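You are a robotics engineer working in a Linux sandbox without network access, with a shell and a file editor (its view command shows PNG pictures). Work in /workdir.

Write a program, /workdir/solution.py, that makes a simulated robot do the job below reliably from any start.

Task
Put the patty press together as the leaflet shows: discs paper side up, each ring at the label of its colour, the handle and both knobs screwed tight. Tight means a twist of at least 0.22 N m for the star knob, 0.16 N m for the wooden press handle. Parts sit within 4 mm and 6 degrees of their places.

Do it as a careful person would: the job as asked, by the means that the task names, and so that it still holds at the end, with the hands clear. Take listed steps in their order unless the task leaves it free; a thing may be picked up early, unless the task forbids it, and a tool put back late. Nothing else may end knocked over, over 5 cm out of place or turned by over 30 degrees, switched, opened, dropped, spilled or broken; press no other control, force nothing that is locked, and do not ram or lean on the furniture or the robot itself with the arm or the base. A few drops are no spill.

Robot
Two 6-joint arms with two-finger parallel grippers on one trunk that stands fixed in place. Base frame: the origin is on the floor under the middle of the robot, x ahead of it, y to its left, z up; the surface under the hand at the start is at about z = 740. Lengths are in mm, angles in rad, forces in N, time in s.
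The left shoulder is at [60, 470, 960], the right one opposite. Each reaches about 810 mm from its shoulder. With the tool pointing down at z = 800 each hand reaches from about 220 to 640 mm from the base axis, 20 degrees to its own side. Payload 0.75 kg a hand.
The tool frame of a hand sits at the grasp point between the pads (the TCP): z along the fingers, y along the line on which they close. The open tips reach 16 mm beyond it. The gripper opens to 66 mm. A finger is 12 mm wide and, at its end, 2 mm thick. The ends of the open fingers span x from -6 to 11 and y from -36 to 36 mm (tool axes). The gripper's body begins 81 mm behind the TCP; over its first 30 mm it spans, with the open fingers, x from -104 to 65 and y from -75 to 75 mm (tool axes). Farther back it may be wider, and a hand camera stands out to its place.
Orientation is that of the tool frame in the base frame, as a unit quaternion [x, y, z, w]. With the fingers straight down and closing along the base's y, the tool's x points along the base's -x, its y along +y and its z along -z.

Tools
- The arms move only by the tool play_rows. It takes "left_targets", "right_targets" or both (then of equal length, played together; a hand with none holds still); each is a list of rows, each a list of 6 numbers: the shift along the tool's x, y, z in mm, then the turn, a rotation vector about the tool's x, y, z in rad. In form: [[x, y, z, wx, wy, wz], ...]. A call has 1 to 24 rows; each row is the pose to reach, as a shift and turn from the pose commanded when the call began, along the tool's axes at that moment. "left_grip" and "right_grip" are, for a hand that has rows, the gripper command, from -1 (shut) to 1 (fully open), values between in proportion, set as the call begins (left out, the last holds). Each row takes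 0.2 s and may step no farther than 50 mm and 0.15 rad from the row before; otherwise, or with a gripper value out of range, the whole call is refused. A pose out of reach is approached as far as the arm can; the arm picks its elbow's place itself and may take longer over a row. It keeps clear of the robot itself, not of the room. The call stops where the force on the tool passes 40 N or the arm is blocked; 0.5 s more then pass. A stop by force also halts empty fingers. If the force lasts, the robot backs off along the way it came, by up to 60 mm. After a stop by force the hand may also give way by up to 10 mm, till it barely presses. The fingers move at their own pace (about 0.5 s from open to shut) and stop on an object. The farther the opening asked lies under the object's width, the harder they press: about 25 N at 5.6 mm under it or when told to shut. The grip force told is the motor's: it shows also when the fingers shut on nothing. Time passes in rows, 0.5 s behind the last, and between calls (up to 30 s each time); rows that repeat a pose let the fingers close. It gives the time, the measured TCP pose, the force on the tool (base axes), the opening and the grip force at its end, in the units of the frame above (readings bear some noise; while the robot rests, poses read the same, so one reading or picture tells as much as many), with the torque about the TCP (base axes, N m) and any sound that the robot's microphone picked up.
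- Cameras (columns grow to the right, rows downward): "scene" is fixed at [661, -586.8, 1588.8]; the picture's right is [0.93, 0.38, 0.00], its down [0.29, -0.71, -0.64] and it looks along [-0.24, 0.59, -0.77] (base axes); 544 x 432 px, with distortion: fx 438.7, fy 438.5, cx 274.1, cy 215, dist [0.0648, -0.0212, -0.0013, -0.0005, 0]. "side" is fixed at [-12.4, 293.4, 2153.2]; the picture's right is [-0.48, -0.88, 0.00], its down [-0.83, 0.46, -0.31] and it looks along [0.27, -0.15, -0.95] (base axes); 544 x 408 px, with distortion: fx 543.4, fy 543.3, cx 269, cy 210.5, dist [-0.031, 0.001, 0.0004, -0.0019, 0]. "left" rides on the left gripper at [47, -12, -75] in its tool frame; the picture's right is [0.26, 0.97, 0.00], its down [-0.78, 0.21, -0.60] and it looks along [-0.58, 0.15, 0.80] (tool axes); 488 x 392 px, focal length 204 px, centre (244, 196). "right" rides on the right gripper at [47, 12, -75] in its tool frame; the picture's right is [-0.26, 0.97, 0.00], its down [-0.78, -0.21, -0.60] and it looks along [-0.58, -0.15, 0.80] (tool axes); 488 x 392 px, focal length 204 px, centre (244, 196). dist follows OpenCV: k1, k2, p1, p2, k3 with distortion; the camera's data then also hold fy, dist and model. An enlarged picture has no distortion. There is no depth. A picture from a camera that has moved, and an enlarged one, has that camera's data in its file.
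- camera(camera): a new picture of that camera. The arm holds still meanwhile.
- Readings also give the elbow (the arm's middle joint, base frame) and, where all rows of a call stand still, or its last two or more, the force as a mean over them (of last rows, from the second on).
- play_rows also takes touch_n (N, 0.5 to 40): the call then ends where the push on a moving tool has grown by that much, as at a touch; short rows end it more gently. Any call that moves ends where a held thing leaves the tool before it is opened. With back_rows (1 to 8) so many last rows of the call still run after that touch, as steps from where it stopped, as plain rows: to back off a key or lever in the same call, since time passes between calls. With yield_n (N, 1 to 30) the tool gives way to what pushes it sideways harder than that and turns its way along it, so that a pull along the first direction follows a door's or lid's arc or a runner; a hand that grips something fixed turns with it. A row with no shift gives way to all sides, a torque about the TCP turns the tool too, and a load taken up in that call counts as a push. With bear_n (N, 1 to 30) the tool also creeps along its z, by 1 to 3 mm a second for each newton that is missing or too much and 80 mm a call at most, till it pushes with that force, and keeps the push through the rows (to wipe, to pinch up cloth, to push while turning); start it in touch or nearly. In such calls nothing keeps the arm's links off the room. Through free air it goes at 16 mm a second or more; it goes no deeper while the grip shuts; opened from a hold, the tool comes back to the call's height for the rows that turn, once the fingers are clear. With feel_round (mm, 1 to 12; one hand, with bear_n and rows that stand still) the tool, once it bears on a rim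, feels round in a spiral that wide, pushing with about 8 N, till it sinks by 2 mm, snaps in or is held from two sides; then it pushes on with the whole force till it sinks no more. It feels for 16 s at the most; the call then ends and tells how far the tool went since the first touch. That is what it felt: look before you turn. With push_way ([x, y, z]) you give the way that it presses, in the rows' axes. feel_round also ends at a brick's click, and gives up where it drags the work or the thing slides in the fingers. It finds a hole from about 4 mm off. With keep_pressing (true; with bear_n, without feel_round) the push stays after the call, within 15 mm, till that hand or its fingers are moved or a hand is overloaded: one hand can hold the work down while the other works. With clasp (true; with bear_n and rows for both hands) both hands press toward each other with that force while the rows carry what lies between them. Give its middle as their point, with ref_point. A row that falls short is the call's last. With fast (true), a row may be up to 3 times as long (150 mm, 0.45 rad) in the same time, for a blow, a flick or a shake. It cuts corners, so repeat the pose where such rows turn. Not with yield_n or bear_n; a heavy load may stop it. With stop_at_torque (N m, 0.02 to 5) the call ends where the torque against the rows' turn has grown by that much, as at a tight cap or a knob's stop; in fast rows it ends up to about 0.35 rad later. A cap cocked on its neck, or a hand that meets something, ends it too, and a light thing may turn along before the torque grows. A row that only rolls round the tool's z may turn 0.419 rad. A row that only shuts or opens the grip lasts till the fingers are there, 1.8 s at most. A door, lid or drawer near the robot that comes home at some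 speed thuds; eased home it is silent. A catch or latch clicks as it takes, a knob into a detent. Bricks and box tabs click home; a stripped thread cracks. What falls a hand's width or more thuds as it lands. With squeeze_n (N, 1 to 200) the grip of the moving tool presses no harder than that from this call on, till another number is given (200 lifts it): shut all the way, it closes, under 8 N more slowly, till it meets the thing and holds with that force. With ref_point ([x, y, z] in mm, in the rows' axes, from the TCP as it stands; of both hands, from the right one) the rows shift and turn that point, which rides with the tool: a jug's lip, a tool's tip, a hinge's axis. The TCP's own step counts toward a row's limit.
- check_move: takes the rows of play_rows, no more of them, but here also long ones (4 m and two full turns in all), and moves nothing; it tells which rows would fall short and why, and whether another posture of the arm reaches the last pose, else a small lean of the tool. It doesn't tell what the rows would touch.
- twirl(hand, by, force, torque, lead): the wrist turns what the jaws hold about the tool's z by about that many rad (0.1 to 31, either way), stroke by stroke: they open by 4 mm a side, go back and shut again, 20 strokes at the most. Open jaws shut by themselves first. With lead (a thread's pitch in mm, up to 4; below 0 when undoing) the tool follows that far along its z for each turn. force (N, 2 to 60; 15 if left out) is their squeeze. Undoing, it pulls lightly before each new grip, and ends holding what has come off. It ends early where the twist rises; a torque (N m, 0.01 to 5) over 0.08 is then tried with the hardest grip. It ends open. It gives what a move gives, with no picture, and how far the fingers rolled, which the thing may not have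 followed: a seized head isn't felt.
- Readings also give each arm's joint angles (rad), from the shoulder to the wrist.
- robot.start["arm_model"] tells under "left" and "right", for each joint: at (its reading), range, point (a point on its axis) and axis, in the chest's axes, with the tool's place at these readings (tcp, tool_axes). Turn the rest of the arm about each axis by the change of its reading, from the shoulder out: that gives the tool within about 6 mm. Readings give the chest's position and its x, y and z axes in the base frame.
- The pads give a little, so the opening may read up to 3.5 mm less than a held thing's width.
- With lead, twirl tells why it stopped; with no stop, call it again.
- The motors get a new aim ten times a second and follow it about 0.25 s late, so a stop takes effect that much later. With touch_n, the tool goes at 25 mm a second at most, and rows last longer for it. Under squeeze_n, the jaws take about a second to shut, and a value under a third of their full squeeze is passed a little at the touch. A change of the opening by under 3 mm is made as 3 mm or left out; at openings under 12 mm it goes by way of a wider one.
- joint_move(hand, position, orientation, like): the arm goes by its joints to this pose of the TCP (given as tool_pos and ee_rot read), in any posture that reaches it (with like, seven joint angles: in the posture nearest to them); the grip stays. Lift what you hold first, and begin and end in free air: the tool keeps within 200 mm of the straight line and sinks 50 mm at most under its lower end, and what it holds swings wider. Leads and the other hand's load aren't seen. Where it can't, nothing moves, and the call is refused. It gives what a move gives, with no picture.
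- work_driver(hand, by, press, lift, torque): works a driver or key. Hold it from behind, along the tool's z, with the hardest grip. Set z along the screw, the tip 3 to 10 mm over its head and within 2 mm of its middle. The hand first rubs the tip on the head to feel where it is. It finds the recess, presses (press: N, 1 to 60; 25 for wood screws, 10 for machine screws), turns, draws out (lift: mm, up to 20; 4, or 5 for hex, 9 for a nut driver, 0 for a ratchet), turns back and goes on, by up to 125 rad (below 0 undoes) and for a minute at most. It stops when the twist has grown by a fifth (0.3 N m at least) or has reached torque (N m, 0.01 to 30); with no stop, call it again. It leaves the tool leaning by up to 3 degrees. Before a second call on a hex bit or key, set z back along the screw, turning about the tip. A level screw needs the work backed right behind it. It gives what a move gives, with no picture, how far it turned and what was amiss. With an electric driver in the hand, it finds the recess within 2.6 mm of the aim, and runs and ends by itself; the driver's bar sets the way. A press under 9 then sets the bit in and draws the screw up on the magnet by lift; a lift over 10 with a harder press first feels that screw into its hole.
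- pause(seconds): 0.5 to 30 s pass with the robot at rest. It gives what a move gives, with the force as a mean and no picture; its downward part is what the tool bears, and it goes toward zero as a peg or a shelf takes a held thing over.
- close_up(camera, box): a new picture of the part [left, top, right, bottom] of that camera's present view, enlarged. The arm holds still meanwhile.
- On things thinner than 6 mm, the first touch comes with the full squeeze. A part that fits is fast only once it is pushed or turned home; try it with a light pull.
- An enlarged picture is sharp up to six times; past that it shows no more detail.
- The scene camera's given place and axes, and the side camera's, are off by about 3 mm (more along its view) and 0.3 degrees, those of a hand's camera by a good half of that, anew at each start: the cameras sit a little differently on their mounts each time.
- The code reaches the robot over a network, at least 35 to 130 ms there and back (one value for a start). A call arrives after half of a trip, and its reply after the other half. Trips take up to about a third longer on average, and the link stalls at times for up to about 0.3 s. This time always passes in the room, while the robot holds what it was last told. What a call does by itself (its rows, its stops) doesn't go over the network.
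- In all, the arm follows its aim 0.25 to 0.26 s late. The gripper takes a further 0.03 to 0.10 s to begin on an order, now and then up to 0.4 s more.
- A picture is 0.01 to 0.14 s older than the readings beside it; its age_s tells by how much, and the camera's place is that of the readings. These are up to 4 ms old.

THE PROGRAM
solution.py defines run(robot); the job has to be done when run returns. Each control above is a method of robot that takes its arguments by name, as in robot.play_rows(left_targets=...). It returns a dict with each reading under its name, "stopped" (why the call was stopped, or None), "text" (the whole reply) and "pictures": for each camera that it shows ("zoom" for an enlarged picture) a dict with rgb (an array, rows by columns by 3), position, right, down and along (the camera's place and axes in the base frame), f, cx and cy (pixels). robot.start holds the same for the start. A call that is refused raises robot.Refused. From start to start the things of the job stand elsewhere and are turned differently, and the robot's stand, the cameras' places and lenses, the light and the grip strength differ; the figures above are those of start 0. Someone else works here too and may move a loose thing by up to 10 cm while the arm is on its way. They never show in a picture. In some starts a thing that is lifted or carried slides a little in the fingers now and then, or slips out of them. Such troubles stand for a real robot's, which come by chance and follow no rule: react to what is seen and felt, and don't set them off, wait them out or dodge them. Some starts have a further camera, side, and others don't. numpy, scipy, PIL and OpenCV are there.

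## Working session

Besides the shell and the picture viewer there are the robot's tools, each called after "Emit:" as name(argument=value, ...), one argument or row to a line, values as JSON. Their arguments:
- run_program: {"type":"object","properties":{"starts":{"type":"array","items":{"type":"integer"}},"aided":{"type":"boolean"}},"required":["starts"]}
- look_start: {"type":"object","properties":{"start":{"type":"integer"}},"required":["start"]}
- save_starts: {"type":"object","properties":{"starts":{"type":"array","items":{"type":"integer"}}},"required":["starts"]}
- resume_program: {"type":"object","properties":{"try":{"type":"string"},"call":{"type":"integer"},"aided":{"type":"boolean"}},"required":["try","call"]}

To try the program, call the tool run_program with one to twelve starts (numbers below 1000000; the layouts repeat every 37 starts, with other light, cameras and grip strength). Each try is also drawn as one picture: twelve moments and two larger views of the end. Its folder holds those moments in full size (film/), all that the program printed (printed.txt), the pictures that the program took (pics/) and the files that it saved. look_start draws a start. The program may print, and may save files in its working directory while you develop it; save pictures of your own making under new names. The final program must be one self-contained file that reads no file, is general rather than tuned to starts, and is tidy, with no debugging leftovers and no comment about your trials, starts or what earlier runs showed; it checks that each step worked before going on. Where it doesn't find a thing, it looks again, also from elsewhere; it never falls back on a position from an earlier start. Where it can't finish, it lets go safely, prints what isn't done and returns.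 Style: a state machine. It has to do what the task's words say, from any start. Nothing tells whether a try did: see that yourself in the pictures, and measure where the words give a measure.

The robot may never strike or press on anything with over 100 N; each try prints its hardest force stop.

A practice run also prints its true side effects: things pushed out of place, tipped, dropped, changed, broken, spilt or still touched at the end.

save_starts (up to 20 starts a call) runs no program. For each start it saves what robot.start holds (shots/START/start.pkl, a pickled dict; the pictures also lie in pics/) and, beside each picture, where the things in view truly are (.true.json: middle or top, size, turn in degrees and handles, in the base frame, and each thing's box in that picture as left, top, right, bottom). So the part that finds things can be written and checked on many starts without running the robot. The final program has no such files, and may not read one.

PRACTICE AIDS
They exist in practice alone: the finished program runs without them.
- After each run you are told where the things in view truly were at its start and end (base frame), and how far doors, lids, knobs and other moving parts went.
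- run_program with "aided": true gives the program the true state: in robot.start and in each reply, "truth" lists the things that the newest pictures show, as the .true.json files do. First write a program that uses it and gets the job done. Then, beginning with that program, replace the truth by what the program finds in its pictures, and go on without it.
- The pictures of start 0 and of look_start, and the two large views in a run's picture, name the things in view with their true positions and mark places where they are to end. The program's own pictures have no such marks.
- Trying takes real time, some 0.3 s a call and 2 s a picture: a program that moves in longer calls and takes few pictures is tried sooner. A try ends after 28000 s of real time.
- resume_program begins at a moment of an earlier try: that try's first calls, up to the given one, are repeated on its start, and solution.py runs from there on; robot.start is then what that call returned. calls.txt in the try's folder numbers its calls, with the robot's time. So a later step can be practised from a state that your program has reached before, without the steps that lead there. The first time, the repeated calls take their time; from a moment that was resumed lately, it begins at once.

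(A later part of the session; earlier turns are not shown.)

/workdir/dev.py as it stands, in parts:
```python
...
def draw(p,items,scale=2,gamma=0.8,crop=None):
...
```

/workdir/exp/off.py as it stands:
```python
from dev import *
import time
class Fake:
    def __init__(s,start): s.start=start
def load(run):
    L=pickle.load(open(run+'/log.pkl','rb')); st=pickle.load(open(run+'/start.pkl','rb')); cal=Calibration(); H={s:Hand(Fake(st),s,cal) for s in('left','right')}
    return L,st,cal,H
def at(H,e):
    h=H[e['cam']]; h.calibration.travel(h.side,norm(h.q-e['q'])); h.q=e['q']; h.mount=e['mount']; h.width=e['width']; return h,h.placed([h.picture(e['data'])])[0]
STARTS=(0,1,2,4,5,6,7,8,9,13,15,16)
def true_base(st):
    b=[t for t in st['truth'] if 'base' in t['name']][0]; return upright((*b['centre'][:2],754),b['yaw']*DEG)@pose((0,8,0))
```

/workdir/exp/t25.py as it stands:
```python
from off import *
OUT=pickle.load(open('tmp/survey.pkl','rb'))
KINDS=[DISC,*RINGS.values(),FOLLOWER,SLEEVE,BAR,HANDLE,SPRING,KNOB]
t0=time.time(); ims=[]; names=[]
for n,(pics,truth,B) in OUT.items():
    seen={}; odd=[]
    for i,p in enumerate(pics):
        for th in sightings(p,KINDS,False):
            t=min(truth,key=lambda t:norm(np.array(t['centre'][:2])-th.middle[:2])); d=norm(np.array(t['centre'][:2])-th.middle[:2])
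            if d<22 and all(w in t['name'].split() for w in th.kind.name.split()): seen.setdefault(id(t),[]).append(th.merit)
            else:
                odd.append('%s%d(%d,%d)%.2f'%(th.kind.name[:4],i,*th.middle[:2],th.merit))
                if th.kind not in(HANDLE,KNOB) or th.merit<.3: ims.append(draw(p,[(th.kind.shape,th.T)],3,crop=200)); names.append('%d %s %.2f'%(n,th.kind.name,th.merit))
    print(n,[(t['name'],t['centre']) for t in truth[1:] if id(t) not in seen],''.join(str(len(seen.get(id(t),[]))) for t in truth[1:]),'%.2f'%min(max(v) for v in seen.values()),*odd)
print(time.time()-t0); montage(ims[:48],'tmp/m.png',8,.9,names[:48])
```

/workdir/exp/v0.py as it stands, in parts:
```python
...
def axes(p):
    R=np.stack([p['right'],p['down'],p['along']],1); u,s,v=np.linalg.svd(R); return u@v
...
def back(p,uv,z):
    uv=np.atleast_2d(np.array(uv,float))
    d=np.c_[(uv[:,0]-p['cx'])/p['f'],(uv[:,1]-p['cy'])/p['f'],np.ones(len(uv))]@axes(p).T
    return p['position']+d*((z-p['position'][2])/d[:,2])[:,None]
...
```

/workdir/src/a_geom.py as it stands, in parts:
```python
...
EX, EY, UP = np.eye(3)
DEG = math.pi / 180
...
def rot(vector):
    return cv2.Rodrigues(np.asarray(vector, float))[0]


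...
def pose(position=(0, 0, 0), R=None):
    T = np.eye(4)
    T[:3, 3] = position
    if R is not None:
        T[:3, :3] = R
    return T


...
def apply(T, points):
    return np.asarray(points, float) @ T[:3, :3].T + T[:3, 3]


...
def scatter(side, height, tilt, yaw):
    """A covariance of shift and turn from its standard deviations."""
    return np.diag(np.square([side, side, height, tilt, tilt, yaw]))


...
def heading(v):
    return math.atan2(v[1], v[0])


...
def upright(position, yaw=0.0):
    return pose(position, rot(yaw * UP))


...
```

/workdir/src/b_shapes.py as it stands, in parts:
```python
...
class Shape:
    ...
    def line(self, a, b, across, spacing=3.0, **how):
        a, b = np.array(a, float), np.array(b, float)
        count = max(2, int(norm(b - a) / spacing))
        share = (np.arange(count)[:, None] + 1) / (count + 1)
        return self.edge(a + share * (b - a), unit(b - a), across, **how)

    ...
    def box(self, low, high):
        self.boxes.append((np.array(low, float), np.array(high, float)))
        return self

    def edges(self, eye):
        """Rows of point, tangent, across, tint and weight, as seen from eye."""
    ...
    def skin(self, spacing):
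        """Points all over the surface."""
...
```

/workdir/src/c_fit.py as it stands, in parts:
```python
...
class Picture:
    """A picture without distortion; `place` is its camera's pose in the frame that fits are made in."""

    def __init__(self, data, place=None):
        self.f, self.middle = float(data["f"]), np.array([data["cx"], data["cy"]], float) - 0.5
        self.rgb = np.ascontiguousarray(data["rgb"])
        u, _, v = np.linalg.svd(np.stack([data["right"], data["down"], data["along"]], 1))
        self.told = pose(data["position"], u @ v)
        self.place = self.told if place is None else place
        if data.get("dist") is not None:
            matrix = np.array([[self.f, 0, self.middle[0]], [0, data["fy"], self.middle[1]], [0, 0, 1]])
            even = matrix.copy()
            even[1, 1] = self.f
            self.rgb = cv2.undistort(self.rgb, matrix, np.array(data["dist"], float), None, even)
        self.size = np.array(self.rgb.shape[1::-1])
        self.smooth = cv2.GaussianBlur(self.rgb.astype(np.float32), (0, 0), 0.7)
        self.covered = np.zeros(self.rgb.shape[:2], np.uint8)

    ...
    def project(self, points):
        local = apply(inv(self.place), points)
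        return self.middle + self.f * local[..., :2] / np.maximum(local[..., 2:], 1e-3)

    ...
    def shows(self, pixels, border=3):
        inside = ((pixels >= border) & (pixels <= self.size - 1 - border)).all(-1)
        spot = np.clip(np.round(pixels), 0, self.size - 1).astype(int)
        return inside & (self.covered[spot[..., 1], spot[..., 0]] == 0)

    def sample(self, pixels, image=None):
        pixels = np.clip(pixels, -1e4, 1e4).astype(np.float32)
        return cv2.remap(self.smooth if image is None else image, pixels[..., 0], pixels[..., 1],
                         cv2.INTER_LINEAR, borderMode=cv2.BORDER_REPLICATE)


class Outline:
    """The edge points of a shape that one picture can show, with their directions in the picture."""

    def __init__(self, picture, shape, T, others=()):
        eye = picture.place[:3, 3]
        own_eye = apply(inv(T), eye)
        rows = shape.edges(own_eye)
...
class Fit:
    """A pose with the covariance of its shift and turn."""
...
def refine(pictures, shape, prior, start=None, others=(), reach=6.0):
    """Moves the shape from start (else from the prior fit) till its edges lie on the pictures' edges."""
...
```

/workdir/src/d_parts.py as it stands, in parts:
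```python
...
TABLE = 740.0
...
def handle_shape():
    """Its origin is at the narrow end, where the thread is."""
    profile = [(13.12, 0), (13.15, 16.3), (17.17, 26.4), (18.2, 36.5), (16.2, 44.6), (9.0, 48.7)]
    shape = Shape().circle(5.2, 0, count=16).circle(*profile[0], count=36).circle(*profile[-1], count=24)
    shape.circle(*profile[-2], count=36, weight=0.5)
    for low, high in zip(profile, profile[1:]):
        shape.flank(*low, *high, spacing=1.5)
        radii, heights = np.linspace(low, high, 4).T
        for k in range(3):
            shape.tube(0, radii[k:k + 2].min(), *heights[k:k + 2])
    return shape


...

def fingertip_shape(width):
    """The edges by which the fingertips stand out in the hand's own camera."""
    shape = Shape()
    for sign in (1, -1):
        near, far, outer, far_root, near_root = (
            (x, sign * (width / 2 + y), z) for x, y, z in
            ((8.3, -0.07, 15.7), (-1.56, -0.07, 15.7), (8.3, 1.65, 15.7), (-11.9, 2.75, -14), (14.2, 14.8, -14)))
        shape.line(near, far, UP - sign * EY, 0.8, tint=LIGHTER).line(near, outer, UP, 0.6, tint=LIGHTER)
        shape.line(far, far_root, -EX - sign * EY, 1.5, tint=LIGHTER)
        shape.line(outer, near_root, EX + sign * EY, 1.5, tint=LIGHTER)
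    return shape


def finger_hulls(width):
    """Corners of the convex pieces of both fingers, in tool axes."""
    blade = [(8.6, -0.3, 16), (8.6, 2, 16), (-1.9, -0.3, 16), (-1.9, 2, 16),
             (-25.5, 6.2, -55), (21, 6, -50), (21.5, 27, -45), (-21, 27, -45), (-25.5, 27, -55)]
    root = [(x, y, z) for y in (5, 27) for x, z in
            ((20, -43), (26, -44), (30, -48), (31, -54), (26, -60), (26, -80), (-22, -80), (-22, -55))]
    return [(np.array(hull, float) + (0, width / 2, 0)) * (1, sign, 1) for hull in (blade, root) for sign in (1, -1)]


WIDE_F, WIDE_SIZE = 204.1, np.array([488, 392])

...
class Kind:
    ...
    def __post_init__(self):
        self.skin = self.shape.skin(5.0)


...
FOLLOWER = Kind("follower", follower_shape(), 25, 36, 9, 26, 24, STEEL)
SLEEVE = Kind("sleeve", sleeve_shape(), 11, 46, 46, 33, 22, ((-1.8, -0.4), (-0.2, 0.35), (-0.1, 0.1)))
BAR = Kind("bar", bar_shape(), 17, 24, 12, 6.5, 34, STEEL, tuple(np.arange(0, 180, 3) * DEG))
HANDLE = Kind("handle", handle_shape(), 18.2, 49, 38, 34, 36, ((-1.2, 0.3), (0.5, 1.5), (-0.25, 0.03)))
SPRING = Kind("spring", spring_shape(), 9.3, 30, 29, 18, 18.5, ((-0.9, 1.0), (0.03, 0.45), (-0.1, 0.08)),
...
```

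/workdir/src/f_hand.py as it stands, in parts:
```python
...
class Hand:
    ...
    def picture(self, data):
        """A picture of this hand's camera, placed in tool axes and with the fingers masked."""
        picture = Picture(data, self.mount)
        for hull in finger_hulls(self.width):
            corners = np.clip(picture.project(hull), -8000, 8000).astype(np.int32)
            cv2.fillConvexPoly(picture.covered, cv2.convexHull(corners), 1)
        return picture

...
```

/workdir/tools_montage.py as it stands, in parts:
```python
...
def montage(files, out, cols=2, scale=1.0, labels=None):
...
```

View /workdir/tmp/m.png

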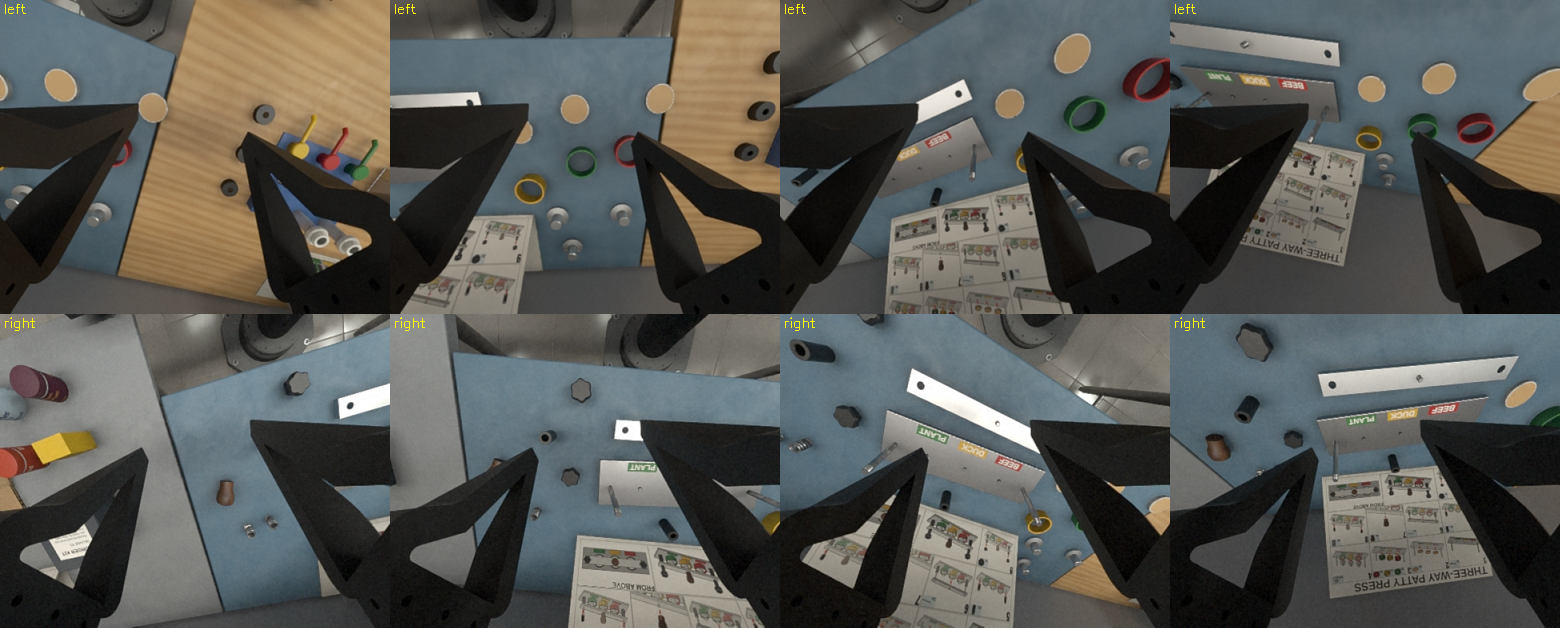

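```bash
cd /workdir; sed -i 's/    shape.circle(\*profile\[-2\], count=36, weight=0.5)/    shape.circle(*profile[-2], count=36, weight=0.4).circle(*profile[-3], count=36, weight=0.2)/; s/18.2, 49, 38, 34/18.2, 49, 37, 34/' src/d_parts.py; ./py exp/t25.py
```

```text
0 [] 223243232344412 0.55 spri0(437,-112)0.51 spri0(433,-75)0.43 spri0(422,33)0.37 bar0(574,-95)0.27 hand1(434,-266)0.52 spri1(558,-148)0.53 spri1(439,-74)0.48 hand2(436,-264)0.71 knob2(332,-379)0.54 knob3(333,-379)0.60 spri4(434,-60)0.40 spri4(437,-94)0.36 spri4(568,120)0.36 spri5(523,126)0.37 spri5(575,-59)0.36
1 [] 122223244331332 0.52 spri0(383,-108)0.37 spri0(378,1)0.36 bar0(517,-162)0.26 bar1(523,-163)0.31 hand2(456,-372)0.61 knob2(272,-379)0.54 spri2(393,-287)0.47 knob3(272,-379)0.55 hand3(454,-371)0.17
2 [('lifter disc', [269.0, 218.0, 744.0])] 033332233342434 0.61 hand0(515,-380)0.57 knob0(349,-321)0.45 spri0(447,-134)0.48 spri0(449,-98)0.36 spri1(453,-95)0.42 spri1(451,-133)0.41 spri1(586,86)0.38 knob2(347,-320)0.74 knob3(346,-321)0.52 hand3(511,-380)0.49 spri4(451,-84)0.48 spri4(463,65)0.46 spri4(449,-119)0.45 spri4(460,27)0.44 spri4(460,-7)0.44 spri4(626,208)0.33 bar5(602,-80)0.31
4 [] 334233232241212 0.39 knob0(387,-202)0.57 hand0(419,-364)0.57 spri0(610,-246)0.47 spri0(465,-76)0.43 spri0(457,35)0.38 knob1(387,-202)0.74 spri1(472,-109)0.58 spri1(469,-72)0.55 spri1(601,128)0.45 spri1(469,-35)0.41 knob2(388,-201)0.78 hand2(421,-361)0.72 slee2(412,-338)0.37 spri2(357,-278)0.36 knob3(387,-197)0.45 spri4(455,91)0.43 spri5(472,-63)0.48 spri5(476,-97)0.46 bar5(612,-30)0.32 spri5(608,-218)0.30 spri5(568,125)0.27
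5 [] 432434234222223 0.46 knob0(351,-383)0.29 spri0(606,-102)0.31 bar0(631,-47)0.21 spri1(466,-52)0.48 bar1(633,-20)0.30 knob2(349,-387)0.43 knob3(349,-384)0.65 hand3(512,-371)0.42 spri4(469,80)0.59 spri4(470,28)0.47 spri4(467,104)0.38 spri5(472,-46)0.53 spri5(638,-20)0.45 spri6(552,263)0.33
6 [] 323433334341323 0.42 hand0(503,-445)0.47 spri0(632,-234)0.49 knob0(499,-295)0.42 spri0(448,-30)0.45 spri0(455,-142)0.37 spri1(462,-175)0.57 spri1(459,-138)0.54 knob1(501,-294)0.48 disc1(662,135)0.31 knob2(503,-292)0.53 spri2(466,-180)0.54 spri2(463,-143)0.46 bar2(656,-113)0.30 hand3(508,-435)0.66 spri4(461,-130)0.38 spri4(455,18)0.37 spri5(654,-83)0.43
7 [] 333232233233213 0.48 spri0(400,-115)0.44 spri0(399,-78)0.43 spri0(523,-137)0.41 hand1(497,-310)0.40 bar1(610,-12)0.36 hand2(499,-308)0.60 knob2(298,-203)0.56 spri4(526,104)0.46 bar5(610,-40)0.30
8 [] 334433233332223 0.54 spri0(487,-252)0.48 bar0(593,-74)0.22 spri1(588,106)0.43 knob2(319,-444)0.49 knob3(319,-441)0.80 hand3(635,-470)0.32 bar5(597,-54)0.35
9 [] 332334333331313 0.40 spri0(462,-227)0.52 spri0(464,-68)0.49 spri0(462,-45)0.48 spri0(462,-191)0.42 spri0(631,-181)0.39 spri0(465,-154)0.37 spri1(465,-229)0.54 spri1(466,-192)0.49 knob2(360,-447)0.52 knob3(360,-445)0.80 hand3(550,-495)0.71 spri4(461,-172)0.42 knob5(539,13)0.33 bar5(636,-197)0.27
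13 [] 343243334331422 0.57 spri0(488,-184)0.64 knob0(341,-339)0.52 bar0(562,-86)0.26 hand1(460,-356)0.36 knob2(336,-336)0.54 hand2(459,-356)0.40 spri2(365,-261)0.42 knob3(335,-335)0.55 spri5(562,-54)0.34
15 [] 333433234322222 0.60 slee0(480,-455)0.53 slee0(524,-507)0.45 disc0(395,136)0.37 spri0(447,-331)0.40 hand1(621,-372)0.47 spri1(599,26)0.47 knob2(303,-422)0.39 knob3(305,-420)0.69 hand3(622,-367)0.45 spri5(596,-106)0.34
16 [] 333343332333222 0.47 knob0(469,-361)0.38 knob1(476,-358)0.40 knob2(478,-355)0.33 hand3(636,-471)0.41 spri4(587,77)0.48 spri5(595,-61)0.35
175.49678325653076
```

View /workdir/tmp/m.png

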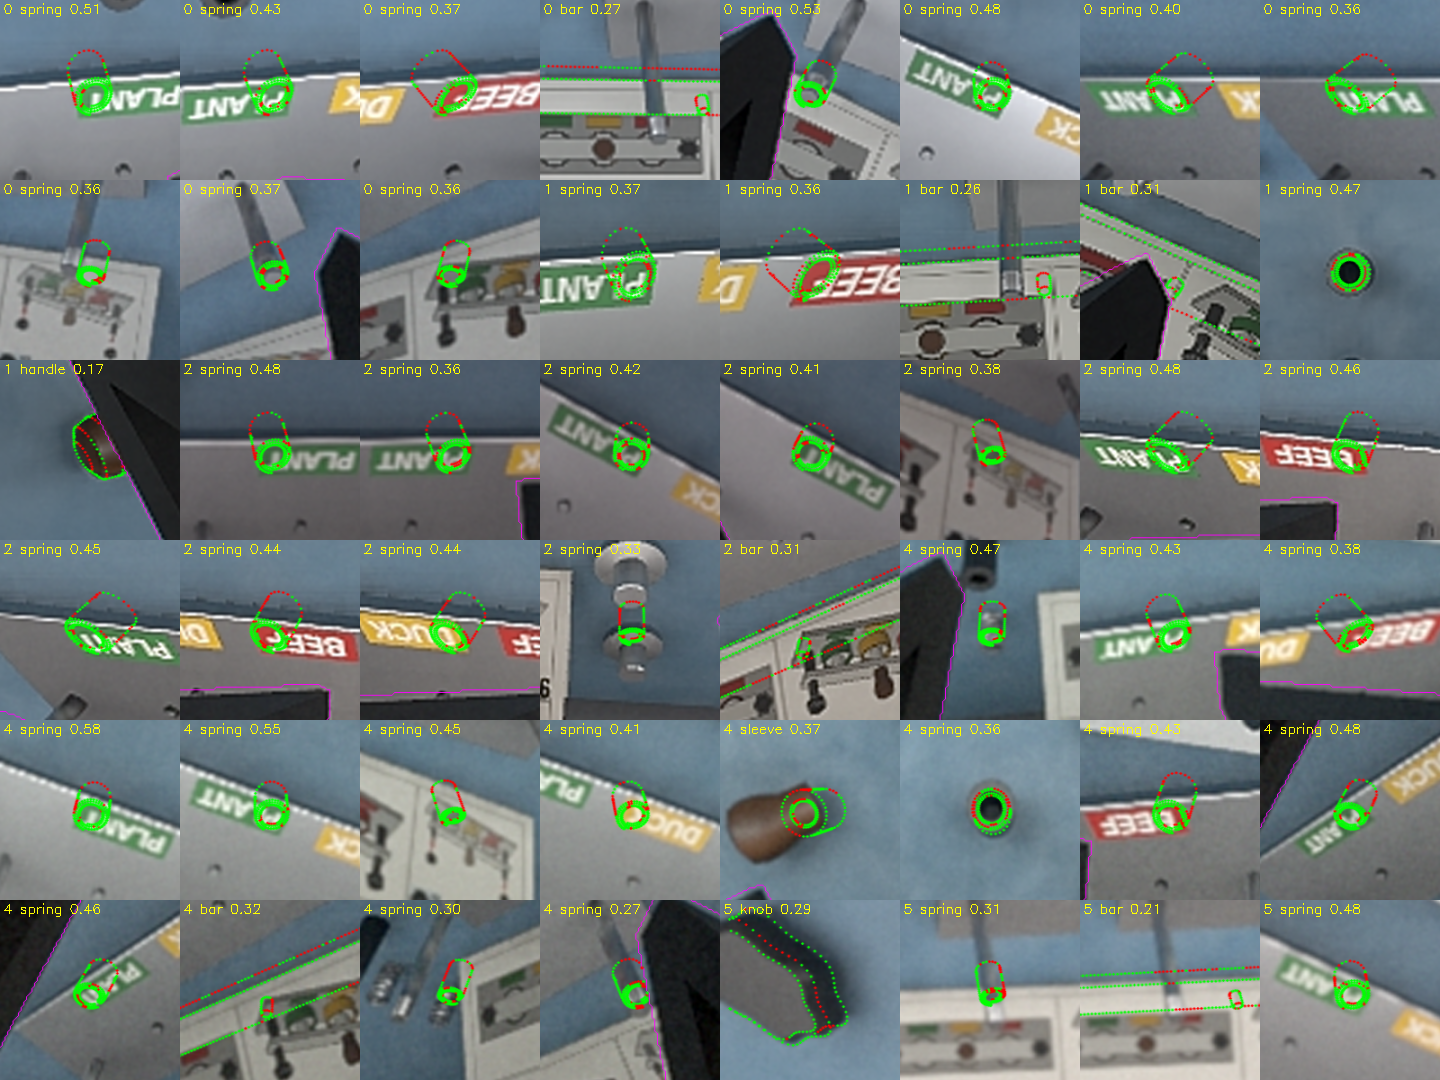

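```bash
cd /workdir; python3 - <<'E'
s=open('src/c_fit.py').read()
s=s.replace('''    def sample(self, pixels, image=None):
        pixels = np.clip(pixels, -1e4, 1e4).astype(np.float32)
        return cv2.remap(self.smooth if image is None else image, pixels[..., 0], pixels[..., 1],
                         cv2.INTER_LINEAR, borderMode=cv2.BORDER_REPLICATE)
''','''    def sample(self, pixels, image=None):
        pixels = np.clip(pixels, -1e4, 1e4).astype(np.float32)
        return cv2.remap(self.smooth if image is None else image, pixels[..., 0], pixels[..., 1],
                         cv2.INTER_LINEAR, borderMode=cv2.BORDER_REPLICATE)

    def cover(self, points):
        """Masks what lies behind the convex hull of points."""
        points = points[(points - self.place[:3, 3]) @ self.place[:3, 2] > 2]
        if len(points):
            corners = np.clip(self.project(points), -8000, 8000).astype(np.int32)
            cv2.fillConvexPoly(self.covered, cv2.convexHull(corners), 1)
''')
i=s.index("    def __init__(self, data, place=None):"); j=s.index("        self.size = np.array")
s=s[:i]+'''    def __init__(self, data, place):
        self.f, self.middle = float(data["f"]), np.array([data["cx"], data["cy"]], float) - 0.5
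        self.rgb, self.place = np.ascontiguousarray(data["rgb"]), place
'''+s[j:]
s=s.replace('''"""A picture without distortion; `place` is its camera's pose in the frame that fits are made in."""''','''"""A picture of a hand's camera; `place` is the camera's pose in the frame that fits are made in."""''')
open('src/c_fit.py','w').write(s)

s=open('src/d_parts.py').read()
s=s.replace('''WIDE_F, WIDE_SIZE''','''def finger_skin(width):
    """Points on the outer faces of the fingers, in tool axes."""
    z = np.r_[15.7:-30:-3.5, -34:-72:-7]
    marks = (-50, -14, 15.7)
    low, high, thick = (np.interp(z, marks, ends) for ends in ((-25, -11.9, -1.6), (28, 14.2, 8.3), (27, 14.8, 1.7)))
    return np.array([(x0 + a * (x1 - x0), sign * (width / 2 + b * y), depth)
                     for depth, x0, x1, y in zip(z, low, high, thick) for sign in (1, -1)
                     for a, b in ((0, 0.3), (0, 1), (0.25, 1), (0.5, 1), (0.75, 1), (1, 1), (1, 0.3))])


GRIPPER_BODY = (Shape().box((-30, -77, -100), (30, 77, -72)).box((30, -34, -100), (67, 34, -71))
                .box((-111, -30, -152), (-30, 30, -94)).box((-38, -36, -240), (38, 36, -100)).skin(10.0))
WIDE_F, WIDE_SIZE''')
s=s.replace('''def finger_hulls''','''def leaflet_shape():
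    """The sheet; its origin is the middle of its lower edge, and x points through it to the back."""
    shape = Shape().box((0, -210, 0), (2, 210, 297))
    for a, b, across in (((-210, 0), (210, 0), -UP), ((-210, 297), (210, 297), UP),
                         ((-210, 0), (-210, 297), -EY), ((210, 0), (210, 297), EY)):
        shape.line((0, *a), (0, *b), across, spacing=8)
    return shape


def finger_hulls''') if False else s
s=s.replace('''def fingertip_shape''','''def leaflet_shape():
    """The sheet; its origin is the middle of its lower edge, and x points through it to the back."""
    shape = Shape().box((0, -210, 0), (2, 210, 297))
    for a, b, across in (((-210, 0), (210, 0), -UP), ((-210, 297), (210, 297), UP),
                         ((-210, 0), (-210, 297), -EY), ((210, 0), (210, 297), EY)):
        shape.line((0, *a), (0, *b), across, spacing=8)
    return shape


def fingertip_shape''')
s=s.replace("self.skin = self.shape.skin(5.0)","self.skin = self.shape.skin(4.0)").replace("((-1.8, -0.4), (-0.2, 0.35)","((-1.8, -0.2), (-0.2, 0.35)")
open('src/d_parts.py','w').write(s)

s=open('src/f_hand.py').read()
s=s.replace('''        for hull in finger_hulls(self.width):
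            corners = np.clip(picture.project(hull), -8000, 8000).astype(np.int32)
            cv2.fillConvexPoly(picture.covered, cv2.convexHull(corners), 1)
''','''        for hull in finger_hulls(self.width):
            picture.cover(hull)
''')
open('src/f_hand.py','w').write(s)
E
cat >> src/g_find.py <<'E'


class Leaflet:
    """The leaflet on its stand, found by votes for its pale margin."""

    SHAPE, SLANT = leaflet_shape(), pose((0, 0, TABLE + 5), rot(29.6 * DEG * EY))
    SKIN = SHAPE.skin(4.0)
    PLACES = np.stack(np.meshgrid(np.arange(440, 800, 8.0), np.arange(-360, 261, 12.0), 0.0), -1).reshape(-1, 3)
    YAWS = np.arange(-21, 22, 3) * DEG

    def __init__(self):
        self.votes, self.pictures, self.T = np.zeros((len(self.YAWS), len(self.PLACES))), [], None

    def take_in(self, picture):
        red, _, blue = np.log(picture.smooth + 4).transpose(2, 0, 1)
        pale = 2 * red - blue
        rows = self.SHAPE.edges(None)[::3]
        for votes, yaw in zip(self.votes, self.YAWS):
            inner, outer = (picture.project(apply(upright((0, 0, 0), yaw) @ self.SLANT, rows[:, :3] + step * rows[:, 6:9])
                                            + self.PLACES[:, None]) for step in (-7, 9))
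            rise = np.clip(picture.sample(inner, pale) - picture.sample(outer, pale), -0.35, 0.35)
            votes += (rise * (picture.shows(inner) & picture.shows(outer))).sum(1)
        self.pictures.append(picture)
        yaw, place = np.unravel_index(self.votes.argmax(), self.votes.shape)
        T = upright(self.PLACES[place], self.YAWS[yaw]) @ self.SLANT
        fit = refine(self.pictures, self.SHAPE, Fit(T, scatter(8, 2, 0.015, 0.04)))
        self.T = fit.T if self.votes.max() > 5 else None
E
cat > exp/t26.py <<'E'
from off import *
OUT=pickle.load(open('tmp/survey.pkl','rb')); ims=[];names=[]
for n,(pics,truth,B) in OUT.items():
    l=Leaflet(); o=[]; t=time.time()
    for i in (0,1,2,4,5,6):
        l.take_in(pics[i]); o.append('%.0f(%d,%d,%d)'%(l.votes.max(),*l.T[:2,3],heading(l.T[:,0])/DEG) if l.T is not None else '-')
    print(n,*o,'tilt %.1f z %.0f'%(math.acos(l.T[2,2])/DEG,l.T[2,3]),'%.1f'%(time.time()-t)); ims.append(draw(pics[4*(n%2)],[(l.SHAPE,l.T)],1)); names.append(str(n))
montage(ims,'tmp/m.png',4,.75,names)
E
./py exp/t26.py
```

```text
0 14(689,-46,-6) 22(571,-37,-3) 26(574,-33,-4) 37(570,-43,-2) 45(570,-42,-2) 48(570,-43,-2) tilt 29.4 z 744 2.2
1 12(727,-72,-17) 19(503,-111,0) 25(503,-109,0) 32(503,-110,0) 39(502,-110,0) 39(502,-110,0) tilt 29.4 z 746 2.0
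2 14(702,-62,2) 20(582,-40,0) 26(582,-41,0) 37(582,-42,1) 44(586,-41,-2) 47(586,-41,-2) tilt 30.1 z 744 2.1
4 14(723,-9,0) 20(595,0,0) 25(596,-1,0) 38(596,0,0) 46(596,0,0) 52(596,0,0) tilt 30.1 z 744 2.0
5 14(756,-2,2) 21(625,5,0) 26(626,5,1) 38(625,5,0) 47(625,5,0) 50(630,5,-2) tilt 30.1 z 744 2.0
6 15(641,-63,0) 22(639,-62,0) 28(645,-58,0) 38(646,-66,1) 47(645,-66,0) 51(644,-67,1) tilt 30.5 z 744 2.1
7 13(718,17,3) 21(601,21,0) 24(601,19,0) 39(600,12,1) 47(600,12,1) 53(600,13,1) tilt 28.9 z 742 2.2
8 14(706,-31,1) 19(587,-14,0) 24(585,-17,0) 35(585,-22,1) 44(585,-23,1) 48(585,-23,1) tilt 30.1 z 744 2.1
9 14(625,-165,0) 22(627,-171,0) 29(632,-168,0) 38(628,-170,0) 50(629,-170,0) 53(629,-170,0) tilt 29.6 z 743 2.1
13 13(664,-45,3) 19(550,-29,1) 24(550,-34,2) 35(550,-34,2) 44(551,-33,2) 48(557,-40,2) tilt 29.8 z 746 2.2
15 12(595,-117,-2) 20(596,-104,1) 27(602,-93,-1) 35(596,-103,1) 42(599,-102,2) 44(599,-96,0) tilt 30.4 z 741 2.1
16 14(722,-94,-3) 22(595,-57,-1) 28(595,-54,-2) 33(595,-54,-1) 40(598,-53,0) 42(593,-45,0) tilt 29.6 z 748 2.2
```

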